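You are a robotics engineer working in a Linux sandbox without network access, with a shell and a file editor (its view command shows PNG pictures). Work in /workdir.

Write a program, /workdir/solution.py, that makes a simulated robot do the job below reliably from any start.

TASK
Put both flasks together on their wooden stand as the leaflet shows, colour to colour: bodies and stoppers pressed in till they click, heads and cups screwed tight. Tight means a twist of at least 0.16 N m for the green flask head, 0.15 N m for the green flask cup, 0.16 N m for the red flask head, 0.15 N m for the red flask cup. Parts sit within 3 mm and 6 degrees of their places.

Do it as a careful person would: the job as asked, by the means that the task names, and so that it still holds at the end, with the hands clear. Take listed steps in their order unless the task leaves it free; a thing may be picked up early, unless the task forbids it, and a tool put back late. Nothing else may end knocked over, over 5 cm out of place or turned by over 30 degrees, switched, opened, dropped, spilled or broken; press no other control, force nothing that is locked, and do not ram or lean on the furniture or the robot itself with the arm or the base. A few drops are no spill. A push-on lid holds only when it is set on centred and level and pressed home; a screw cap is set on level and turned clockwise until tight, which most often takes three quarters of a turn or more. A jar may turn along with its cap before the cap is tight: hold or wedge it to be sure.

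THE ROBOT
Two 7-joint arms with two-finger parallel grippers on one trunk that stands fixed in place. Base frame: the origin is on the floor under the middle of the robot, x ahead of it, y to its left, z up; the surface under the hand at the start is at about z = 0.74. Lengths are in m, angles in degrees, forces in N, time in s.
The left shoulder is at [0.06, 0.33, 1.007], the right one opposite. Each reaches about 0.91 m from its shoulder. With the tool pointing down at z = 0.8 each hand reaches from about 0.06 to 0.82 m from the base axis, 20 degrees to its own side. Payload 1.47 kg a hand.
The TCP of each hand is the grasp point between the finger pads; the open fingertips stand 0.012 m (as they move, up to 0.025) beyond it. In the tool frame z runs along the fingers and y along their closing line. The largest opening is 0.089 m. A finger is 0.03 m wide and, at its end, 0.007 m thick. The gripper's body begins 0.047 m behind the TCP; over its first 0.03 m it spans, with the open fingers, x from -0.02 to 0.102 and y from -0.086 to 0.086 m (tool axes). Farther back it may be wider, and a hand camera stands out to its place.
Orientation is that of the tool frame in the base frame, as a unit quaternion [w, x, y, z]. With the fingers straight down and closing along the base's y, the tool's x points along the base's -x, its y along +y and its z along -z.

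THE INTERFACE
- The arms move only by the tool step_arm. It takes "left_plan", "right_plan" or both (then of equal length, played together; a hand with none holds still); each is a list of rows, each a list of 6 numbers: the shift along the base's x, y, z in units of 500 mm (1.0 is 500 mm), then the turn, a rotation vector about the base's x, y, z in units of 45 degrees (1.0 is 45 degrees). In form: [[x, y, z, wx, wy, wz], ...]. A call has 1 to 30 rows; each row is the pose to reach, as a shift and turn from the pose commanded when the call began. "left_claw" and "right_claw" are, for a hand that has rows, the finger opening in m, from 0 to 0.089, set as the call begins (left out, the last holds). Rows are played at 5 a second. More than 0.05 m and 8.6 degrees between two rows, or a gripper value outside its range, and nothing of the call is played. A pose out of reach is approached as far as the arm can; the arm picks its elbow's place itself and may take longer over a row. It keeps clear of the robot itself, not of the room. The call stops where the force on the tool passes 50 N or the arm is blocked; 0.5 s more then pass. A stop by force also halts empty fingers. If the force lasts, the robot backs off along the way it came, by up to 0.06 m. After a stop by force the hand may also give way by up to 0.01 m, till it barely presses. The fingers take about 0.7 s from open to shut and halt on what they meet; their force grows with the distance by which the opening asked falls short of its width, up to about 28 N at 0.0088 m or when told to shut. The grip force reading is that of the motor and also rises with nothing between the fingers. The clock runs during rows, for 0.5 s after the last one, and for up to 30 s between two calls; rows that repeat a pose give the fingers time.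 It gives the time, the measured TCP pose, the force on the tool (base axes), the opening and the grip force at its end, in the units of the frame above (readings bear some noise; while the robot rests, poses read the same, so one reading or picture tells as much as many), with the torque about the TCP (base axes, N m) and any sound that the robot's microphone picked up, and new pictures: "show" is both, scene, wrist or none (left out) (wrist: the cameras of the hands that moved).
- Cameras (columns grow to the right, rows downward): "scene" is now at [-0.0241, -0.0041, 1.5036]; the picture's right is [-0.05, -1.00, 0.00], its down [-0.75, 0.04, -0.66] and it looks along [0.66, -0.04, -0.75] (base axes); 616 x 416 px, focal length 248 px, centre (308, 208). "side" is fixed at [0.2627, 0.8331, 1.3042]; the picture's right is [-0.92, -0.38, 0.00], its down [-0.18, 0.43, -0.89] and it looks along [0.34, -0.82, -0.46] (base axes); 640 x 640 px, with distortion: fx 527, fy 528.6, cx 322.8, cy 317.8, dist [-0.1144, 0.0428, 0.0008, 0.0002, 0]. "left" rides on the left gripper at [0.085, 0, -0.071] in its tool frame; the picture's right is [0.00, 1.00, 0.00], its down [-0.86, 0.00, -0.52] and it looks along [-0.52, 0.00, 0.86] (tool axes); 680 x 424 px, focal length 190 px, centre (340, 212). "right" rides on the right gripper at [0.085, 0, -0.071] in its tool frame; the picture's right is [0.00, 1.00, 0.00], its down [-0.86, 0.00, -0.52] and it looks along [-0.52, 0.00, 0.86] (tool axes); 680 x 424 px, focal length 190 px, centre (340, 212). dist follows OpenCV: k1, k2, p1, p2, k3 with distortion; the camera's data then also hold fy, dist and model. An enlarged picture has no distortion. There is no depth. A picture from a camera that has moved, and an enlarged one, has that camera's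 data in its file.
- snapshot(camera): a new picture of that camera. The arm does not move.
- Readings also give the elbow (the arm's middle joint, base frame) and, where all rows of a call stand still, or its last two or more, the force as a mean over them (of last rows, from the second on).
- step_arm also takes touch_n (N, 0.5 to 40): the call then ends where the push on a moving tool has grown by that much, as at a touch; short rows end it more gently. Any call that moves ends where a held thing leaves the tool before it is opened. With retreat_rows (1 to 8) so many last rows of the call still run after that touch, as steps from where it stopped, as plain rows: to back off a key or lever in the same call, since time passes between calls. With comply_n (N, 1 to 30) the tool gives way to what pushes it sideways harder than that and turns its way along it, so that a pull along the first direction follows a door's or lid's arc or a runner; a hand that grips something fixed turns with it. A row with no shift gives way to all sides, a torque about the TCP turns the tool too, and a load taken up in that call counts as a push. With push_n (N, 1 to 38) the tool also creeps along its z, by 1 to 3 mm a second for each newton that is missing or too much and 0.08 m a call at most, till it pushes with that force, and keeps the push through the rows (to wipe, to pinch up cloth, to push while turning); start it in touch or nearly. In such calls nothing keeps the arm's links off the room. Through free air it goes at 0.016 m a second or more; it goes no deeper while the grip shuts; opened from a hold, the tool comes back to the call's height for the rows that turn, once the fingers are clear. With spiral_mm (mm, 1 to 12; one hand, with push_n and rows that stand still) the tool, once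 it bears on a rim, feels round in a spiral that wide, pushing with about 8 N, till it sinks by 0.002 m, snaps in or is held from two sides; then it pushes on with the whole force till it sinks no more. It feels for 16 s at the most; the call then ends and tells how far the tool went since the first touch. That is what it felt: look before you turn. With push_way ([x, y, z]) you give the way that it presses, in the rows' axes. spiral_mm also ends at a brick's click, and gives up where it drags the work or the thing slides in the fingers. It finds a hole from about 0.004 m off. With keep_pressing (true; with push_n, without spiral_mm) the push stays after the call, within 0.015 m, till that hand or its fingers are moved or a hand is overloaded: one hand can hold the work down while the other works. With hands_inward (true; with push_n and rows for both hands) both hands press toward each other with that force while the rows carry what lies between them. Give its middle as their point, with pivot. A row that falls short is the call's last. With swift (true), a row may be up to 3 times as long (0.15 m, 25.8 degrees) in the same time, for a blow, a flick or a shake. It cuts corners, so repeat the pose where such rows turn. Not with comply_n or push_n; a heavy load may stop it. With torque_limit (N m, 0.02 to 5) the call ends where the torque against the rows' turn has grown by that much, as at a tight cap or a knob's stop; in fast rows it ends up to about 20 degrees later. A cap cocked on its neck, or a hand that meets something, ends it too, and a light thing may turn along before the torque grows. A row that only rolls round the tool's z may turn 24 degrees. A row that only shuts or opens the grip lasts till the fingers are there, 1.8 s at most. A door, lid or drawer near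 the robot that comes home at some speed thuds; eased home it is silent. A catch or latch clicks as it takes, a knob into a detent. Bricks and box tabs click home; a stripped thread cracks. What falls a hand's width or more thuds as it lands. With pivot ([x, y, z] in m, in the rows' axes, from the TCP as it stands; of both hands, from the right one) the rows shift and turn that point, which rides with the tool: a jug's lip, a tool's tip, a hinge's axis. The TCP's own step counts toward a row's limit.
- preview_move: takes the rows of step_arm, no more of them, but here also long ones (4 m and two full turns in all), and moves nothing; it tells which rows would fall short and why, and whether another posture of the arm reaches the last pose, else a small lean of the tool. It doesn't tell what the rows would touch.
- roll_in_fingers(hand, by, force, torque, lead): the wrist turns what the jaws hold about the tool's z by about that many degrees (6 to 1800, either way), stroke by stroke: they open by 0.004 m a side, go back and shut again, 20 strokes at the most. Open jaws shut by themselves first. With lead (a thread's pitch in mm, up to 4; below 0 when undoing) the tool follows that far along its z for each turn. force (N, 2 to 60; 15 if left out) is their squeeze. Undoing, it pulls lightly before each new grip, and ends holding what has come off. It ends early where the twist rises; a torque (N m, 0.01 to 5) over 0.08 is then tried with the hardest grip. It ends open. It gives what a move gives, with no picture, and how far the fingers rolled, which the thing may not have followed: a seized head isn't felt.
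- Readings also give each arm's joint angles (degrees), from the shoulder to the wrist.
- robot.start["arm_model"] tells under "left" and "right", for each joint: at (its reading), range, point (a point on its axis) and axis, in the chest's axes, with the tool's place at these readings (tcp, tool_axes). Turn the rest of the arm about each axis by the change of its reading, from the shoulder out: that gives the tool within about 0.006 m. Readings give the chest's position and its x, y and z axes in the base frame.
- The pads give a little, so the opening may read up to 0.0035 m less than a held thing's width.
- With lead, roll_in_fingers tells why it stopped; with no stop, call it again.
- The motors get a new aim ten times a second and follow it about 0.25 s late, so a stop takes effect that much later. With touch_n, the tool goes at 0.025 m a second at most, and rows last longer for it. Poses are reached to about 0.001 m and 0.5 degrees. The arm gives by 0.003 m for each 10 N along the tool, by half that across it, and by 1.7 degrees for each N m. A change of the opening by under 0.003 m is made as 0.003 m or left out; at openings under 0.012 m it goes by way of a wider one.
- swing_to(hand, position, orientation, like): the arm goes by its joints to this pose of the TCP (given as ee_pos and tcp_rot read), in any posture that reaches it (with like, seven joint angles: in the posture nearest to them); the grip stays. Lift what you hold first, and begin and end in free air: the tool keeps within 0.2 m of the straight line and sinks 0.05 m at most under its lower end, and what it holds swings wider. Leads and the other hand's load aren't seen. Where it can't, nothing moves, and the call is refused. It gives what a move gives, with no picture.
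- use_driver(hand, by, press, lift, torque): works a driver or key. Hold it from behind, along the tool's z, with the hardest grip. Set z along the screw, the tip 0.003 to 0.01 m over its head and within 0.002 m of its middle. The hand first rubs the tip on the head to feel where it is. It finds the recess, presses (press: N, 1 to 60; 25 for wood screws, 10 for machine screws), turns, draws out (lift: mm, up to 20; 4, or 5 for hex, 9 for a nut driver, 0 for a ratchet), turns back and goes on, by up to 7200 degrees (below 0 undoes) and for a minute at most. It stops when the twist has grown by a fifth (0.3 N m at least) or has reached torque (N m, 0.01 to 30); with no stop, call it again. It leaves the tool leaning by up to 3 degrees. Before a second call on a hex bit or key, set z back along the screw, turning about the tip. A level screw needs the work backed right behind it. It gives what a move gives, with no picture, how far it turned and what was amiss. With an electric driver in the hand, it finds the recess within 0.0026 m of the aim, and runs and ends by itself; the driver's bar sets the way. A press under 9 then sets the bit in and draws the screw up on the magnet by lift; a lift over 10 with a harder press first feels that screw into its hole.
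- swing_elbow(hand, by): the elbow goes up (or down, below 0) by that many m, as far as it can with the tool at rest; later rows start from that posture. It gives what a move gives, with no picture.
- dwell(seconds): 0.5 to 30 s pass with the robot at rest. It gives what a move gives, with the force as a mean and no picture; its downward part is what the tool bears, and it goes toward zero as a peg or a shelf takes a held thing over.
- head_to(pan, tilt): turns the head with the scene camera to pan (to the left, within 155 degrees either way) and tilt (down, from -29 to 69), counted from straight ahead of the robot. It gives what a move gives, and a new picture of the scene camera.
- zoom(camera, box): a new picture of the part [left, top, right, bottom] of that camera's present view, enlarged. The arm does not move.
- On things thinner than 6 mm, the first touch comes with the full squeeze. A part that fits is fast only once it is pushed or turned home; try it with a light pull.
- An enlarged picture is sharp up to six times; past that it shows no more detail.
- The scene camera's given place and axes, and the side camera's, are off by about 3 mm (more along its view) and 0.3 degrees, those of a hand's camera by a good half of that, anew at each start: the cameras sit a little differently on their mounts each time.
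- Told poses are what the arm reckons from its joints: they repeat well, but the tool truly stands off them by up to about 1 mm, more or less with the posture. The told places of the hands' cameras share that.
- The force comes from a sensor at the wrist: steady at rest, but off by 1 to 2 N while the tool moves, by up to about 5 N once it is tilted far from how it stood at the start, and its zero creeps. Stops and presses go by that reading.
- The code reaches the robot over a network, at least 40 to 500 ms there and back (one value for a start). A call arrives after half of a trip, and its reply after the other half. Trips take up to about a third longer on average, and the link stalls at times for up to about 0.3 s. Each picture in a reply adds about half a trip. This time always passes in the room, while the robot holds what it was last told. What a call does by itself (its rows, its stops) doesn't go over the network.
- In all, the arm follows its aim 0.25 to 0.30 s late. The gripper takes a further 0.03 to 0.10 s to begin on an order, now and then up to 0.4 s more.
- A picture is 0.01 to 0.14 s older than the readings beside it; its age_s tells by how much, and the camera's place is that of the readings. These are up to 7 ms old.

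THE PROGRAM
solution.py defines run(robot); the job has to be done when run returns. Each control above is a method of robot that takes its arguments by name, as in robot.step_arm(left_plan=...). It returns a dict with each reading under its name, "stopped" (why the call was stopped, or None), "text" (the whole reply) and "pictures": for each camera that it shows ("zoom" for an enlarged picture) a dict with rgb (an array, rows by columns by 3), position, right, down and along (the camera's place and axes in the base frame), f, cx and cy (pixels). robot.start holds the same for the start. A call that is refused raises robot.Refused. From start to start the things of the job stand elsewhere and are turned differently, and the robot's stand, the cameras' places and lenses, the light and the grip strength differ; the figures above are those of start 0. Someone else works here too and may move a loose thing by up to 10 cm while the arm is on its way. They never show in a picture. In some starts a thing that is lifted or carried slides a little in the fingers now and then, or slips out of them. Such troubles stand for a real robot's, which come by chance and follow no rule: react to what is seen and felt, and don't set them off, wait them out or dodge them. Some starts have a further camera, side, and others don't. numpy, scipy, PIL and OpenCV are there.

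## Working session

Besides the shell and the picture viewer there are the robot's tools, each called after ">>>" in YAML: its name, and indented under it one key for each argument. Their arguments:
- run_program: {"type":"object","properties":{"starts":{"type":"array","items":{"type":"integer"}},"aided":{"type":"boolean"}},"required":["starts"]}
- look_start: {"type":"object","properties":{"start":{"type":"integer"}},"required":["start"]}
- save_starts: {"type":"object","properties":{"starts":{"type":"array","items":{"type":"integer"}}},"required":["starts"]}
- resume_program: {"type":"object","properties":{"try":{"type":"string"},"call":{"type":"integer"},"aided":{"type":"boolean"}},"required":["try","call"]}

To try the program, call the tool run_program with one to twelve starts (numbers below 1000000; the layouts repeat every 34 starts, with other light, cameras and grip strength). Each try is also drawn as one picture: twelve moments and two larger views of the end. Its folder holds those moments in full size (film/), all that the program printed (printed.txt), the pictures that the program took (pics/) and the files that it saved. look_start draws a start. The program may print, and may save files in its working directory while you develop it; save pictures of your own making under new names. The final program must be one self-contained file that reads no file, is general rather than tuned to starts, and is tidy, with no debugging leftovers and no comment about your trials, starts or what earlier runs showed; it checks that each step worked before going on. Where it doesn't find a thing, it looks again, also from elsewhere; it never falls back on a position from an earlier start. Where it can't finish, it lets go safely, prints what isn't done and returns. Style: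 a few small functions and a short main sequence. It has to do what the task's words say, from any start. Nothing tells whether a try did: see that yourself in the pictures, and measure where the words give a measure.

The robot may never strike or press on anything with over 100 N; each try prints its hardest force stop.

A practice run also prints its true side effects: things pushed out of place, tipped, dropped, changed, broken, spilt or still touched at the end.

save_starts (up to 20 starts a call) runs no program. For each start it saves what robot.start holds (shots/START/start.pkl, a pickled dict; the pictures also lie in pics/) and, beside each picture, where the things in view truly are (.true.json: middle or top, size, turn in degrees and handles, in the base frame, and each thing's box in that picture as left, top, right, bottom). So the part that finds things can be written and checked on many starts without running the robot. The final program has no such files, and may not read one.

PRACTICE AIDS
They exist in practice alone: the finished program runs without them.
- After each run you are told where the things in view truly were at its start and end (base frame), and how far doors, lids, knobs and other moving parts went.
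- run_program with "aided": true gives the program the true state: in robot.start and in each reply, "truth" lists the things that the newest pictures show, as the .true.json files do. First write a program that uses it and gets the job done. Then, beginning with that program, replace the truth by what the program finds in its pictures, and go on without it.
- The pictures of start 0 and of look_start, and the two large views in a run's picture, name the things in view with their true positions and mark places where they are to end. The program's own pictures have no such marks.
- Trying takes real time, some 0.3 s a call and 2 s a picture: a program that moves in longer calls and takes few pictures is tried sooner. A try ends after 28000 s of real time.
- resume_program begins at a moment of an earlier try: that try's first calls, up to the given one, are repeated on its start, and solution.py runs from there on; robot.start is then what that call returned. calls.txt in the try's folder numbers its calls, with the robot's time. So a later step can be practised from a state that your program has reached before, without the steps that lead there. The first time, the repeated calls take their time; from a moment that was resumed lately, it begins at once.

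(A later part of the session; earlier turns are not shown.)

>>> run_program:
  starts: [133,134,135,136,137,138,139,140,141,142,143]

```text
start 133: the program ran to its end; ended at 1162 s after 578 calls; force stops 0; side effects: none; picture: runs/040_start133/film.png
truly, at the start (base frame, m): green flask boot middle [0.459, 0.189, 0.758], turned 133.0 degrees; green carry ring middle [0.35, -0.168, 0.744], turned -44.0 degrees; small tea strainer middle [0.77, -0.084, 0.757], turned -107.0 degrees; red flask boot middle [0.448, -0.104, 0.756], turned -34.0 degrees; red carry ring middle [0.491, 0.389, 0.753], turned -64.0 degrees; large tea strainer middle [0.608, 0.397, 0.771], turned 117.0 degrees; green flask body middle [0.585, 0.312, 0.773], turned -128.0 degrees; green flask head middle [0.722, 0.316, 0.768], turned -37.0 degrees; green spout stopper middle [0.668, 0.387, 0.758], turned 114.0 degrees; green flask cup middle [0.755, 0.018, 0.761], turned 148.0 degrees; red flask body middle [0.655, -0.276, 0.776], turned 157.0 degrees; red flask head middle [0.564, -0.247, 0.768], turned -53.0 degrees; red spout stopper middle [0.707, -0.089, 0.758], turned 24.0 degrees; red flask cup middle [0.712, 0.153, 0.764], turned -164.0 degrees; flask stand middle [0.603, 0.01, 0.758], turned -90.0 degrees; flask kit board middle [0.603, 0.01, 0.747], turned -90.0 degrees
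truly, at the end (base frame, m): green flask boot middle [0.604, 0.069, 0.771], turned 170.0 degrees; green carry ring middle [0.604, 0.078, 0.869], turned 91.0 degrees; small tea strainer middle [0.604, 0.069, 0.875], turned -116.0 degrees; red flask boot middle [0.604, -0.05, 0.771], turned -71.0 degrees; red carry ring middle [0.604, -0.059, 0.887], turned -92.0 degrees; large tea strainer middle [0.604, -0.05, 0.893], turned 78.0 degrees; green flask body middle [0.604, 0.069, 0.826], turned 98.0 degrees; green flask head middle [0.604, 0.069, 0.894], turned -16.0 degrees; green spout stopper middle [0.604, 0.069, 0.914], turned 78.0 degrees; green flask cup middle [0.604, 0.069, 0.917], turned 123.0 degrees; red flask body middle [0.604, -0.05, 0.835], turned -36.0 degrees; red flask head middle [0.604, -0.05, 0.912], turned -30.0 degrees; red spout stopper middle [0.604, -0.05, 0.932], turned 51.0 degrees; red flask cup middle [0.604, -0.05, 0.935], turned 162.0 degrees
Both flasks are put together.

start 134: the program ran to its end; ended at 1448 s after 721 calls; force stops 0; side effects: none; picture: runs/040_start134/film.png
truly, at the start (base frame, m): green flask boot middle [0.459, 0.113, 0.75], turned 148.0 degrees; green carry ring middle [0.57, -0.417, 0.753], turned 6.0 degrees; small tea strainer middle [0.678, -0.457, 0.771], turned 105.0 degrees; red flask boot middle [0.544, -0.136, 0.759], turned 20.0 degrees; red carry ring middle [0.544, 0.216, 0.753], turned 60.0 degrees; large tea strainer middle [0.738, 0.251, 0.771], turned 1.0 degrees; green flask body middle [0.743, 0.085, 0.811], turned -90.0 degrees; green flask head middle [0.643, 0.221, 0.768], turned -76.0 degrees; green spout stopper middle [0.731, 0.178, 0.758],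 turned -18.0 degrees; green flask cup middle [0.765, -0.23, 0.764], turned 163.0 degrees; red flask body middle [0.749, -0.468, 0.776], turned 103.0 degrees; red flask head middle [0.614, -0.313, 0.768], turned 14.0 degrees; red spout stopper middle [0.78, -0.108, 0.758], turned -101.0 degrees; red flask cup middle [0.67, 0.08, 0.764], turned -166.0 degrees; flask stand middle [0.653, -0.09, 0.758], turned -90.0 degrees; flask kit board middle [0.653, -0.09, 0.747], turned -90.0 degrees
truly, at the end (base frame, m): green flask boot middle [0.654, -0.026, 0.771], turned 116.0 degrees; green carry ring middle [0.655, -0.018, 0.869], turned 90.0 degrees; small tea strainer middle [0.654, -0.026, 0.875], turned 130.0 degrees; red flask boot middle [0.655, -0.147, 0.771], turned 34.0 degrees; red carry ring middle [0.655, -0.156, 0.887], turned -91.0 degrees; large tea strainer middle [0.655, -0.147, 0.893], turned -44.0 degrees; green flask body middle [0.654, -0.026, 0.826], turned -151.0 degrees; green flask head middle [0.654, -0.026, 0.894], turned -102.0 degrees; green spout stopper middle [0.654, -0.026, 0.914], turned -51.0 degrees; green flask cup middle [0.654, -0.026, 0.917], turned -173.0 degrees; red flask body middle [0.655, -0.147, 0.835], turned -89.0 degrees; red flask head middle [0.655, -0.147, 0.912], turned 26.0 degrees; red spout stopper middle [0.655, -0.147, 0.932], turned -64.0 degrees; red flask cup middle [0.655, -0.147, 0.935], turned 140.0 degrees
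green body: it slipped out of the fingers
red strainer: the fingers met something on the way to it
Both flasks are put together.

start 135: the program ran to its end; ended at 1281 s after 635 calls; force stops 0; side effects: none; picture: runs/040_start135/film.png
truly, at the start (base frame, m): green flask boot middle [0.481, 0.101, 0.759], turned 77.0 degrees; green carry ring middle [0.437, -0.263, 0.748], turned 37.0 degrees; small tea strainer middle [0.566, -0.421, 0.771], turned 146.0 degrees; red flask boot middle [0.482, -0.152, 0.759], turned -48.0 degrees; red carry ring middle [0.485, 0.222, 0.753], turned 31.0 degrees; large tea strainer middle [0.628, 0.424, 0.762], turned -52.0 degrees; green flask body middle [0.728, 0.29, 0.773], turned 175.0 degrees; green flask head middle [0.623, 0.236, 0.768], turned -138.0 degrees; green spout stopper middle [0.733, 0.128, 0.758], turned 166.0 degrees; green flask cup middle [0.757, -0.209, 0.761], turned -20.0 degrees; red flask body middle [0.686, -0.426, 0.776], turned 43.0 degrees; red flask head middle [0.699, -0.313, 0.768], turned 4.0 degrees; red spout stopper middle [0.685, -0.251, 0.758], turned -171.0 degrees; red flask cup middle [0.627, 0.143, 0.764], turned 3.0 degrees; flask stand middle [0.603, -0.04, 0.758], turned -90.0 degrees; flask kit board middle [0.603, -0.04, 0.747], turned -90.0 degrees
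truly, at the end (base frame, m): green flask boot middle [0.603, 0.02, 0.771], turned 46.0 degrees; green carry ring middle [0.604, 0.029, 0.869], turned 90.0 degrees; small tea strainer middle [0.603, 0.02, 0.875], turned 135.0 degrees; red flask boot middle [0.604, -0.1, 0.771], turned -26.0 degrees; red carry ring middle [0.604, -0.108, 0.886], turned -91.0 degrees; large tea strainer middle [0.604, -0.1, 0.893], turned 6.0 degrees; green flask body middle [0.603, 0.02, 0.826], turned 66.0 degrees; green flask head middle [0.603, 0.02, 0.894], turned -166.0 degrees; green spout stopper middle [0.603, 0.02, 0.914], turned 180.0 degrees; green flask cup middle [0.603, 0.02, 0.917], turned 17.0 degrees; red flask body middle [0.604, -0.1, 0.835], turned 136.0 degrees; red flask head middle [0.604, -0.1, 0.911], turned 56.0 degrees; red spout stopper middle [0.604, -0.1, 0.932], turned -160.0 degrees; red flask cup middle [0.604, -0.1, 0.935], turned -44.0 degrees
green strainer: it slipped out of the fingers
red strainer: it slipped out of the fingers
Both flasks are put together.

start 136: the program ran to its end; ended at 1256 s after 527 calls; force stops 0; side effects: none; picture: runs/040_start136/film.png
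truly, at the start (base frame, m): green flask boot middle [0.475, 0.119, 0.759], turned -178.0 degrees; green carry ring middle [0.474, -0.177, 0.753], turned -163.0 degrees; small tea strainer middle [0.59, -0.255, 0.771], turned -94.0 degrees; red flask boot middle [0.549, -0.356, 0.759], turned -126.0 degrees; red carry ring middle [0.463, 0.245, 0.754], turned -3.0 degrees; large tea strainer middle [0.675, 0.391, 0.762], turned -140.0 degrees; green flask body middle [0.631, 0.175, 0.773], turned -76.0 degrees; green flask head middle [0.682, 0.271, 0.768], turned -123.0 degrees; green spout stopper middle [0.61, 0.09, 0.758], turned 105.0 degrees; green flask cup middle [0.676, -0.482, 0.764], turned 57.0 degrees; red flask body middle [0.7, -0.092, 0.82], turned -4.0 degrees; red flask head middle [0.706, -0.179, 0.768], turned -24.0 degrees; red spout stopper middle [0.706, -0.288, 0.758], turned 31.0 degrees; red flask cup middle [0.718, 0.097, 0.764], turned 120.0 degrees; flask stand middle [0.603, -0.09, 0.758], turned -90.0 degrees; flask kit board middle [0.603, -0.09, 0.747], turned -90.0 degrees
truly, at the end (base frame, m): green flask boot middle [0.603, -0.031, 0.771], turned -179.0 degrees; green carry ring middle [0.603, -0.023, 0.869], turned 90.0 degrees; small tea strainer middle [0.603, -0.031, 0.875], turned -124.0 degrees; red flask boot middle [0.603, -0.152, 0.771], turned -136.0 degrees; red carry ring middle [0.603, -0.16, 0.887], turned -91.0 degrees; large tea strainer middle [0.603, -0.152, 0.893], turned -172.0 degrees; green flask body middle [0.603, -0.031, 0.826], turned -64.0 degrees; green flask head middle [0.603, -0.031, 0.894], turned -152.0 degrees; green spout stopper middle [0.603, -0.031, 0.914], turned 73.0 degrees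; green flask cup middle [0.603, -0.031, 0.917], turned 93.0 degrees; red flask body middle [0.603, -0.152, 0.835], turned 15.0 degrees; red flask head middle [0.603, -0.152, 0.912], turned -5.0 degrees; red spout stopper middle [0.603, -0.152, 0.932], turned 52.0 degrees; red flask cup middle [0.603, -0.152, 0.935], turned 92.0 degrees
Both flasks are put together.

start 137: the program ran to its end; ended at 1425 s after 571 calls; force stops 0; side effects: none; picture: runs/040_start137/film.png
truly, at the start (base frame, m): green flask boot middle [0.38, 0.185, 0.75], turned 118.0 degrees; green carry ring middle [0.362, -0.168, 0.744], turned -140.0 degrees; small tea strainer middle [0.599, -0.147, 0.771], turned -83.0 degrees; red flask boot middle [0.512, -0.276, 0.759], turned -88.0 degrees; red carry ring middle [0.455, 0.291, 0.752], turned 30.0 degrees; large tea strainer middle [0.695, 0.322, 0.771], turned -96.0 degrees; green flask body middle [0.698, 0.145, 0.773], turned -121.0 degrees; green flask head middle [0.64, 0.477, 0.759], turned -100.0 degrees; green spout stopper middle [0.61, 0.388, 0.758], turned 135.0 degrees; green flask cup middle [0.672, -0.25, 0.764], turned -90.0 degrees; red flask body middle [0.741, -0.051, 0.777], turned -19.0 degrees; red flask head middle [0.679, -0.348, 0.768], turned -93.0 degrees; red spout stopper middle [0.575, -0.295, 0.758], turned 13.0 degrees; red flask cup middle [0.629, 0.182, 0.764], turned -78.0 degrees; flask stand middle [0.603, 0.01, 0.758], turned -90.0 degrees; flask kit board middle [0.603, 0.01, 0.747], turned -90.0 degrees
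truly, at the end (base frame, m): green flask boot middle [0.605, 0.07, 0.771], turned 141.0 degrees; green carry ring middle [0.605, 0.078, 0.868], turned 92.0 degrees; small tea strainer middle [0.605, 0.07, 0.875], turned -90.0 degrees; red flask boot middle [0.605, -0.05, 0.771], turned -58.0 degrees; red carry ring middle [0.605, -0.058, 0.887], turned -94.0 degrees; large tea strainer middle [0.605, -0.049, 0.893], turned -127.0 degrees; green flask body middle [0.605, 0.07, 0.826], turned 24.0 degrees; green flask head middle [0.605, 0.07, 0.893], turned -123.0 degrees; green spout stopper middle [0.605, 0.07, 0.914], turned 112.0 degrees; green flask cup middle [0.605, 0.07, 0.917], turned -46.0 degrees; red flask body middle [0.605, -0.05, 0.835], turned -2.0 degrees; red flask head middle [0.605, -0.05, 0.912], turned -65.0 degrees; red spout stopper middle [0.605, -0.05, 0.932], turned 34.0 degrees; red flask cup middle [0.605, -0.05, 0.935], turned -110.0 degrees
green body: the fingers met something on the way to it
Both flasks are put together.

start 138: the program ran to its end; ended at 1441 s after 640 calls; force stops 0; side effects: none; picture: runs/040_start138/film.png
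truly, at the start (base frame, m): green flask boot middle [0.408, 0.191, 0.75], turned -147.0 degrees; green carry ring middle [0.528, -0.294, 0.753], turned 6.0 degrees; small tea strainer middle [0.663, -0.349, 0.771], turned -14.0 degrees; red flask boot middle [0.428, -0.099, 0.75], turned -146.0 degrees; red carry ring middle [0.456, 0.36, 0.751], turned 128.0 degrees; large tea strainer middle [0.667, 0.306, 0.771], turned 14.0 degrees; green flask body middle [0.708, 0.235, 0.773], turned 8.0 degrees; green flask head middle [0.707, 0.393, 0.768], turned 159.0 degrees; green spout stopper middle [0.728, 0.313, 0.758], turned 145.0 degrees; green flask cup middle [0.715, -0.009, 0.764], turned 167.0 degrees; red flask body middle [0.619, -0.17, 0.776], turned 125.0 degrees; red flask head middle [0.681, -0.278, 0.768], turned -13.0 degrees; red spout stopper middle [0.713, -0.092, 0.758], turned -112.0 degrees; red flask cup middle [0.591, 0.269, 0.764], turned -25.0 degrees; flask stand middle [0.603, 0.01, 0.758], turned -90.0 degrees; flask kit board middle [0.603, 0.01, 0.747], turned -90.0 degrees
truly, at the end (base frame, m): green flask boot middle [0.604, 0.07, 0.771], turned -174.0 degrees; green carry ring middle [0.604, 0.079, 0.869], turned 88.0 degrees; small tea strainer middle [0.604, 0.07, 0.875], turned 13.0 degrees; red flask boot middle [0.605, -0.049, 0.771], turned -129.0 degrees; red carry ring middle [0.604, -0.057, 0.887], turned -93.0 degrees; large tea strainer middle [0.605, -0.048, 0.893], turned -32.0 degrees; green flask body middle [0.604, 0.07, 0.826], turned -105.0 degrees; green flask head middle [0.604, 0.07, 0.894], turned 104.0 degrees; green spout stopper middle [0.604, 0.07, 0.914], turned 156.0 degrees; green flask cup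 middle [0.604, 0.07, 0.917], turned 154.0 degrees; red flask body middle [0.605, -0.049, 0.835], turned 10.0 degrees; red flask head middle [0.605, -0.049, 0.912], turned 4.0 degrees; red spout stopper middle [0.605, -0.049, 0.932], turned -97.0 degrees; red flask cup middle [0.605, -0.049, 0.935], turned -68.0 degrees
red body: it slipped out of the fingers
Both flasks are put together.

start 139: the program ran to its end; ended at 1472 s after 686 calls; force stops 0; side effects: none; picture: runs/040_start139/film.png
truly, at the start (base frame, m): green flask boot middle [0.509, -0.17, 0.758], turned 99.0 degrees; green carry ring middle [0.609, -0.489, 0.754], turned 138.0 degrees; small tea strainer middle [0.656, -0.261, 0.771], turned -41.0 degrees; red flask boot middle [0.508, -0.253, 0.758], turned -24.0 degrees; red carry ring middle [0.532, 0.284, 0.753], turned -125.0 degrees; large tea strainer middle [0.736, 0.236, 0.771], turned -35.0 degrees; green flask body middle [0.651, 0.318, 0.772], turned 89.0 degrees; green flask head middle [0.656, 0.157, 0.768], turned 101.0 degrees; green spout stopper middle [0.807, 0.222, 0.75], turned -105.0 degrees; green flask cup middle [0.68, -0.364, 0.764], turned 138.0 degrees; red flask body middle [0.776, -0.358, 0.776], turned 174.0 degrees; red flask head middle [0.8, -0.187, 0.767], turned -177.0 degrees; red spout stopper middle [0.725, -0.455, 0.758], turned 58.0 degrees; red flask cup middle [0.653, 0.085, 0.764], turned -90.0 degrees
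truly, at the end (base frame, m): green flask boot middle [0.654, -0.028, 0.771], turned 129.0 degrees; green carry ring middle [0.653, -0.019, 0.869], turned 89.0 degrees; small tea strainer middle [0.654, -0.028, 0.875], turned 31.0 degrees; red flask boot middle [0.654, -0.148, 0.771], turned -8.0 degrees; red carry ring middle [0.655, -0.157, 0.887], turned -92.0 degrees; large tea strainer middle [0.655, -0.148, 0.893], turned -71.0 degrees; green flask body middle [0.654, -0.028, 0.826], turned 55.0 degrees; green flask head middle [0.654, -0.028, 0.894], turned 148.0 degrees; green spout stopper middle [0.654, -0.028, 0.914], turned -157.0 degrees; green flask cup middle [0.654, -0.028, 0.917], turned -173.0 degrees; red flask body middle [0.654, -0.148, 0.835], turned 156.0 degrees; red flask head middle [0.654, -0.148, 0.912], turned -132.0 degrees; red spout stopper middle [0.654, -0.148, 0.932], turned 70.0 degrees; red flask cup middle [0.654, -0.148, 0.935], turned -98.0 degrees
red body: it slipped out of the fingers
Both flasks are put together.

start 140: the program ran to its end; ended at 1348 s after 557 calls; force stops 0; side effects: none; picture: runs/040_start140/film.png
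truly, at the start (base frame, m): green flask boot middle [0.405, -0.146, 0.75], turned -176.0 degrees; green carry ring middle [0.475, -0.275, 0.753], turned -122.0 degrees; small tea strainer middle [0.714, -0.355, 0.771], turned -24.0 degrees; red flask boot middle [0.511, -0.489, 0.759], turned -32.0 degrees; red carry ring middle [0.463, 0.184, 0.754], turned -4.0 degrees; large tea strainer middle [0.699, 0.286, 0.771], turned -105.0 degrees; green flask body middle [0.682, 0.11, 0.773], turned -83.0 degrees; green flask head middle [0.591, 0.196, 0.768], turned -147.0 degrees; green spout stopper middle [0.692, 0.021, 0.758], turned -170.0 degrees; green flask cup middle [0.715, -0.119, 0.764], turned 78.0 degrees; red flask body middle [0.698, -0.432, 0.776], turned -42.0 degrees; red flask head middle [0.593, -0.393, 0.768], turned -116.0 degrees; red spout stopper middle [0.738, -0.25, 0.758], turned 51.0 degrees; red flask cup middle [0.603, 0.085, 0.764], turned -90.0 degrees; flask stand middle [0.603, -0.09, 0.758], turned -90.0 degrees; flask kit board middle [0.603, -0.09, 0.747], turned -90.0 degrees
truly, at the end (base frame, m): green flask boot middle [0.605, -0.03, 0.771], turned -148.0 degrees; green carry ring middle [0.605, -0.022, 0.869], turned 90.0 degrees; small tea strainer middle [0.605, -0.03, 0.875], turned 16.0 degrees; red flask boot middle [0.604, -0.149, 0.771], turned -13.0 degrees; red carry ring middle [0.604, -0.158, 0.887], turned -93.0 degrees; large tea strainer middle [0.604, -0.15, 0.893], turned -144.0 degrees; green flask body middle [0.605, -0.03, 0.826], turned -84.0 degrees; green flask head middle [0.605, -0.03, 0.894], turned 178.0 degrees; green spout stopper middle [0.605, -0.03, 0.914], turned 152.0 degrees; green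 flask cup middle [0.605, -0.03, 0.917], turned 105.0 degrees; red flask body middle [0.604, -0.149, 0.835], turned 90.0 degrees; red flask head middle [0.604, -0.149, 0.912], turned -98.0 degrees; red spout stopper middle [0.604, -0.149, 0.932], turned 65.0 degrees; red flask cup middle [0.604, -0.149, 0.935], turned -105.0 degrees
green head: it found no way there; nothing moved
Both flasks are put together.

start 141: the program ran to its end; ended at 1258 s after 623 calls; force stops 0; side effects: none; picture: runs/040_start141/film.png
truly, at the start (base frame, m): green flask boot middle [0.487, 0.105, 0.759], turned -44.0 degrees; green carry ring middle [0.473, -0.389, 0.753], turned -77.0 degrees; small tea strainer middle [0.654, -0.374, 0.771], turned 30.0 degrees; red flask boot middle [0.407, -0.099, 0.75], turned -138.0 degrees; red carry ring middle [0.364, 0.212, 0.744], turned 118.0 degrees; large tea strainer middle [0.727, 0.197, 0.771], turned 16.0 degrees; green flask body middle [0.702, 0.456, 0.764], turned -121.0 degrees; green flask head middle [0.603, 0.223, 0.768], turned -90.0 degrees; green spout stopper middle [0.666, 0.14, 0.758], turned 39.0 degrees; green flask cup middle [0.729, -0.38, 0.764], turned -29.0 degrees; red flask body middle [0.733, -0.102, 0.776], turned 83.0 degrees; red flask head middle [0.567, -0.394, 0.768], turned 80.0 degrees; red spout stopper middle [0.696, -0.285, 0.758], turned -65.0 degrees; red flask cup middle [0.603, 0.135, 0.764], turned -90.0 degrees; flask stand middle [0.603, -0.04, 0.758], turned -90.0 degrees; flask kit board middle [0.603, -0.04, 0.747], turned -90.0 degrees
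truly, at the end (base frame, m): green flask boot middle [0.602, 0.02, 0.771], turned -72.0 degrees; green carry ring middle [0.602, 0.029, 0.868], turned 89.0 degrees; small tea strainer middle [0.602, 0.02, 0.875], turned 61.0 degrees; red flask boot middle [0.604, -0.099, 0.771], turned -157.0 degrees; red carry ring middle [0.604, -0.107, 0.887], turned -92.0 degrees; large tea strainer middle [0.604, -0.099, 0.893], turned -15.0 degrees; green flask body middle [0.602, 0.02, 0.826], turned -158.0 degrees; green flask head middle [0.602, 0.02, 0.893], turned -117.0 degrees; green spout stopper middle [0.602, 0.02, 0.914], turned -1.0 degrees; green flask cup middle [0.602, 0.02, 0.917], turned 12.0 degrees; red flask body middle [0.604, -0.099, 0.835], turned 145.0 degrees; red flask head middle [0.604, -0.099, 0.912], turned 107.0 degrees; red spout stopper middle [0.604, -0.099, 0.932], turned -36.0 degrees; red flask cup middle [0.604, -0.099, 0.935], turned -103.0 degrees
green body: it slipped out of the fingers
green strainer: the fingers met something on the way to it
Both flasks are put together.

start 142: the program ran to its end; ended at 1291 s after 589 calls; force stops 0; side effects: none; picture: runs/040_start142/film.png
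truly, at the start (base frame, m): green flask boot middle [0.472, 0.124, 0.759], turned -149.0 degrees; green carry ring middle [0.51, -0.241, 0.753], turned 80.0 degrees; small tea strainer middle [0.623, -0.415, 0.771], turned 88.0 degrees; red flask boot middle [0.399, -0.093, 0.75], turned 27.0 degrees; red carry ring middle [0.482, 0.217, 0.753], turned 148.0 degrees; large tea strainer middle [0.671, 0.206, 0.771], turned -123.0 degrees; green flask body middle [0.726, 0.076, 0.773], turned 104.0 degrees; green flask head middle [0.725, 0.302, 0.768], turned -41.0 degrees; green spout stopper middle [0.682, 0.386, 0.749], turned 30.0 degrees; green flask cup middle [0.659, -0.238, 0.764], turned -3.0 degrees; red flask body middle [0.742, -0.221, 0.776], turned 62.0 degrees; red flask head middle [0.703, -0.417, 0.768], turned -103.0 degrees; red spout stopper middle [0.735, -0.041, 0.758], turned 110.0 degrees; red flask cup middle [0.603, 0.135, 0.764], turned -90.0 degrees; flask stand middle [0.603, -0.04, 0.758], turned -90.0 degrees; flask kit board middle [0.603, -0.04, 0.747], turned -90.0 degrees
truly, at the end (base frame, m): green flask boot middle [0.603, 0.02, 0.771], turned -179.0 degrees; green carry ring middle [0.602, 0.028, 0.869], turned 89.0 degrees; small tea strainer middle [0.603, 0.02, 0.875], turned 121.0 degrees; red flask boot middle [0.604, -0.1, 0.771], turned 1.0 degrees; red carry ring middle [0.604, -0.109, 0.887], turned -91.0 degrees; large tea strainer middle [0.604, -0.101, 0.893], turned -157.0 degrees; green flask body middle [0.603, 0.02, 0.826], turned -17.0 degrees; green flask head middle [0.603, 0.02, 0.894], turned -72.0 degrees; green spout stopper middle [0.603, 0.02, 0.914], turned -80.0 degrees; green flask cup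 middle [0.603, 0.02, 0.917], turned 30.0 degrees; red flask body middle [0.604, -0.1, 0.835], turned -170.0 degrees; red flask head middle [0.604, -0.1, 0.912], turned -82.0 degrees; red spout stopper middle [0.604, -0.1, 0.932], turned 156.0 degrees; red flask cup middle [0.604, -0.1, 0.935], turned -110.0 degrees
green head: it is no longer where it was
Both flasks are put together.

start 143: the program ran to its end; ended at 1214 s after 595 calls; force stops 0; side effects: none; picture: runs/040_start143/film.png
truly, at the start (base frame, m): green flask boot middle [0.456, 0.081, 0.757], turned 60.0 degrees; green carry ring middle [0.462, -0.399, 0.753], turned 125.0 degrees; small tea strainer middle [0.731, -0.378, 0.771], turned -78.0 degrees; red flask boot middle [0.45, -0.202, 0.756], turned -55.0 degrees; red carry ring middle [0.533, 0.329, 0.749], turned 95.0 degrees; large tea strainer middle [0.666, 0.195, 0.771], turned 102.0 degrees; green flask body middle [0.693, 0.085, 0.811], turned -90.0 degrees; green flask head middle [0.599, 0.209, 0.768], turned -2.0 degrees; green spout stopper middle [0.673, 0.138, 0.758], turned 32.0 degrees; green flask cup middle [0.636, -0.357, 0.764], turned -72.0 degrees; red flask body middle [0.745, -0.146, 0.775], turned -59.0 degrees; red flask head middle [0.715, -0.459, 0.768], turned 179.0 degrees; red spout stopper middle [0.632, -0.276, 0.758], turned 33.0 degrees; red flask cup middle [0.603, 0.085, 0.764], turned -90.0 degrees; flask stand middle [0.603, -0.09, 0.758], turned -90.0 degrees; flask kit board middle [0.603, -0.09, 0.747], turned -90.0 degrees
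truly, at the end (base frame, m): green flask boot middle [0.605, -0.028, 0.771], turned 90.0 degrees; green carry ring middle [0.605, -0.02, 0.869], turned 90.0 degrees; small tea strainer middle [0.605, -0.028, 0.875], turned -46.0 degrees; red flask boot middle [0.604, -0.148, 0.771], turned -38.0 degrees; red carry ring middle [0.604, -0.156, 0.887], turned -90.0 degrees; large tea strainer middle [0.604, -0.147, 0.893], turned 66.0 degrees; green flask body middle [0.605, -0.028, 0.826], turned -121.0 degrees; green flask head middle [0.605, -0.028, 0.894], turned -33.0 degrees; green spout stopper middle [0.605, -0.028, 0.914], turned -1.0 degrees; green flask cup middle [0.605, -0.028, 0.917], turned -41.0 degrees; red flask body middle [0.604, -0.148, 0.835], turned 141.0 degrees; red flask head middle [0.604, -0.148, 0.912], turned -161.0 degrees; red spout stopper middle [0.604, -0.148, 0.932], turned 45.0 degrees; red flask cup middle [0.604, -0.148, 0.935], turned -94.0 degrees
red body: it slipped out of the fingers
Both flasks are put together.
```

```bash
cd /workdir; cmp solution.py runs/040_start143/solution.py && echo "same file as was run"; grep -c -i "open(\|pickle\|truth\|debug" solution.py; for s in $(seq 133 143); do echo -n "$s: rolls $(grep -c roll_in runs/040_start$s/calls.txt); "; done; echo; cat runs/040_start*/printed.txt | sed 's/^[a-z]* [a-z]*: //' | sort | uniq -c; python3 - <<'EOF'
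from PIL import Image, ImageDraw
import glob
W=Image.new('RGB',(4*400,3*250))
for i,s in enumerate(range(133,144)):
    im=Image.open(sorted(glob.glob(f'/workdir/runs/040_start{s}/film/*'))[-1]).convert('RGB').crop((150,40,500,259)).resize((400,250),Image.LANCZOS)
    ImageDraw.Draw(im).text((4,4),str(s),fill='yellow'); W.paste(im,(i%4*400,i//4*250))
W.save('/tmp/ends.png')
EOF
```

```text
same file as was run
0
133: rolls 4; 134: rolls 4; 135: rolls 4; 136: rolls 4; 137: rolls 5; 138: rolls 4; 139: rolls 4; 140: rolls 4; 141: rolls 4; 142: rolls 4; 143: rolls 4; 
     11 Both flasks are put together.
      1 it found no way there; nothing moved
      1 it is no longer where it was
      7 it slipped out of the fingers
      3 the fingers met something on the way to it
```

View /tmp/ends.png

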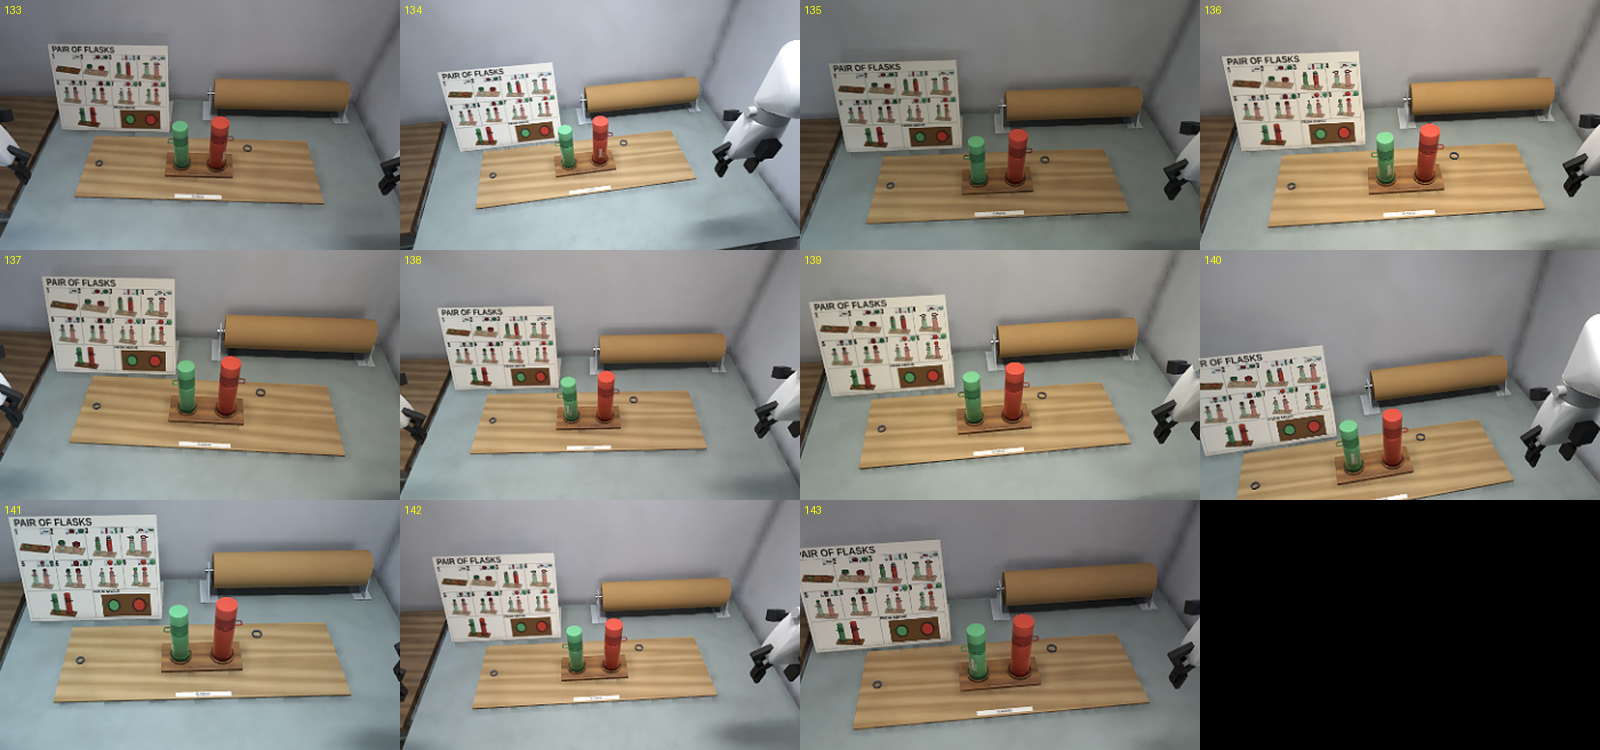

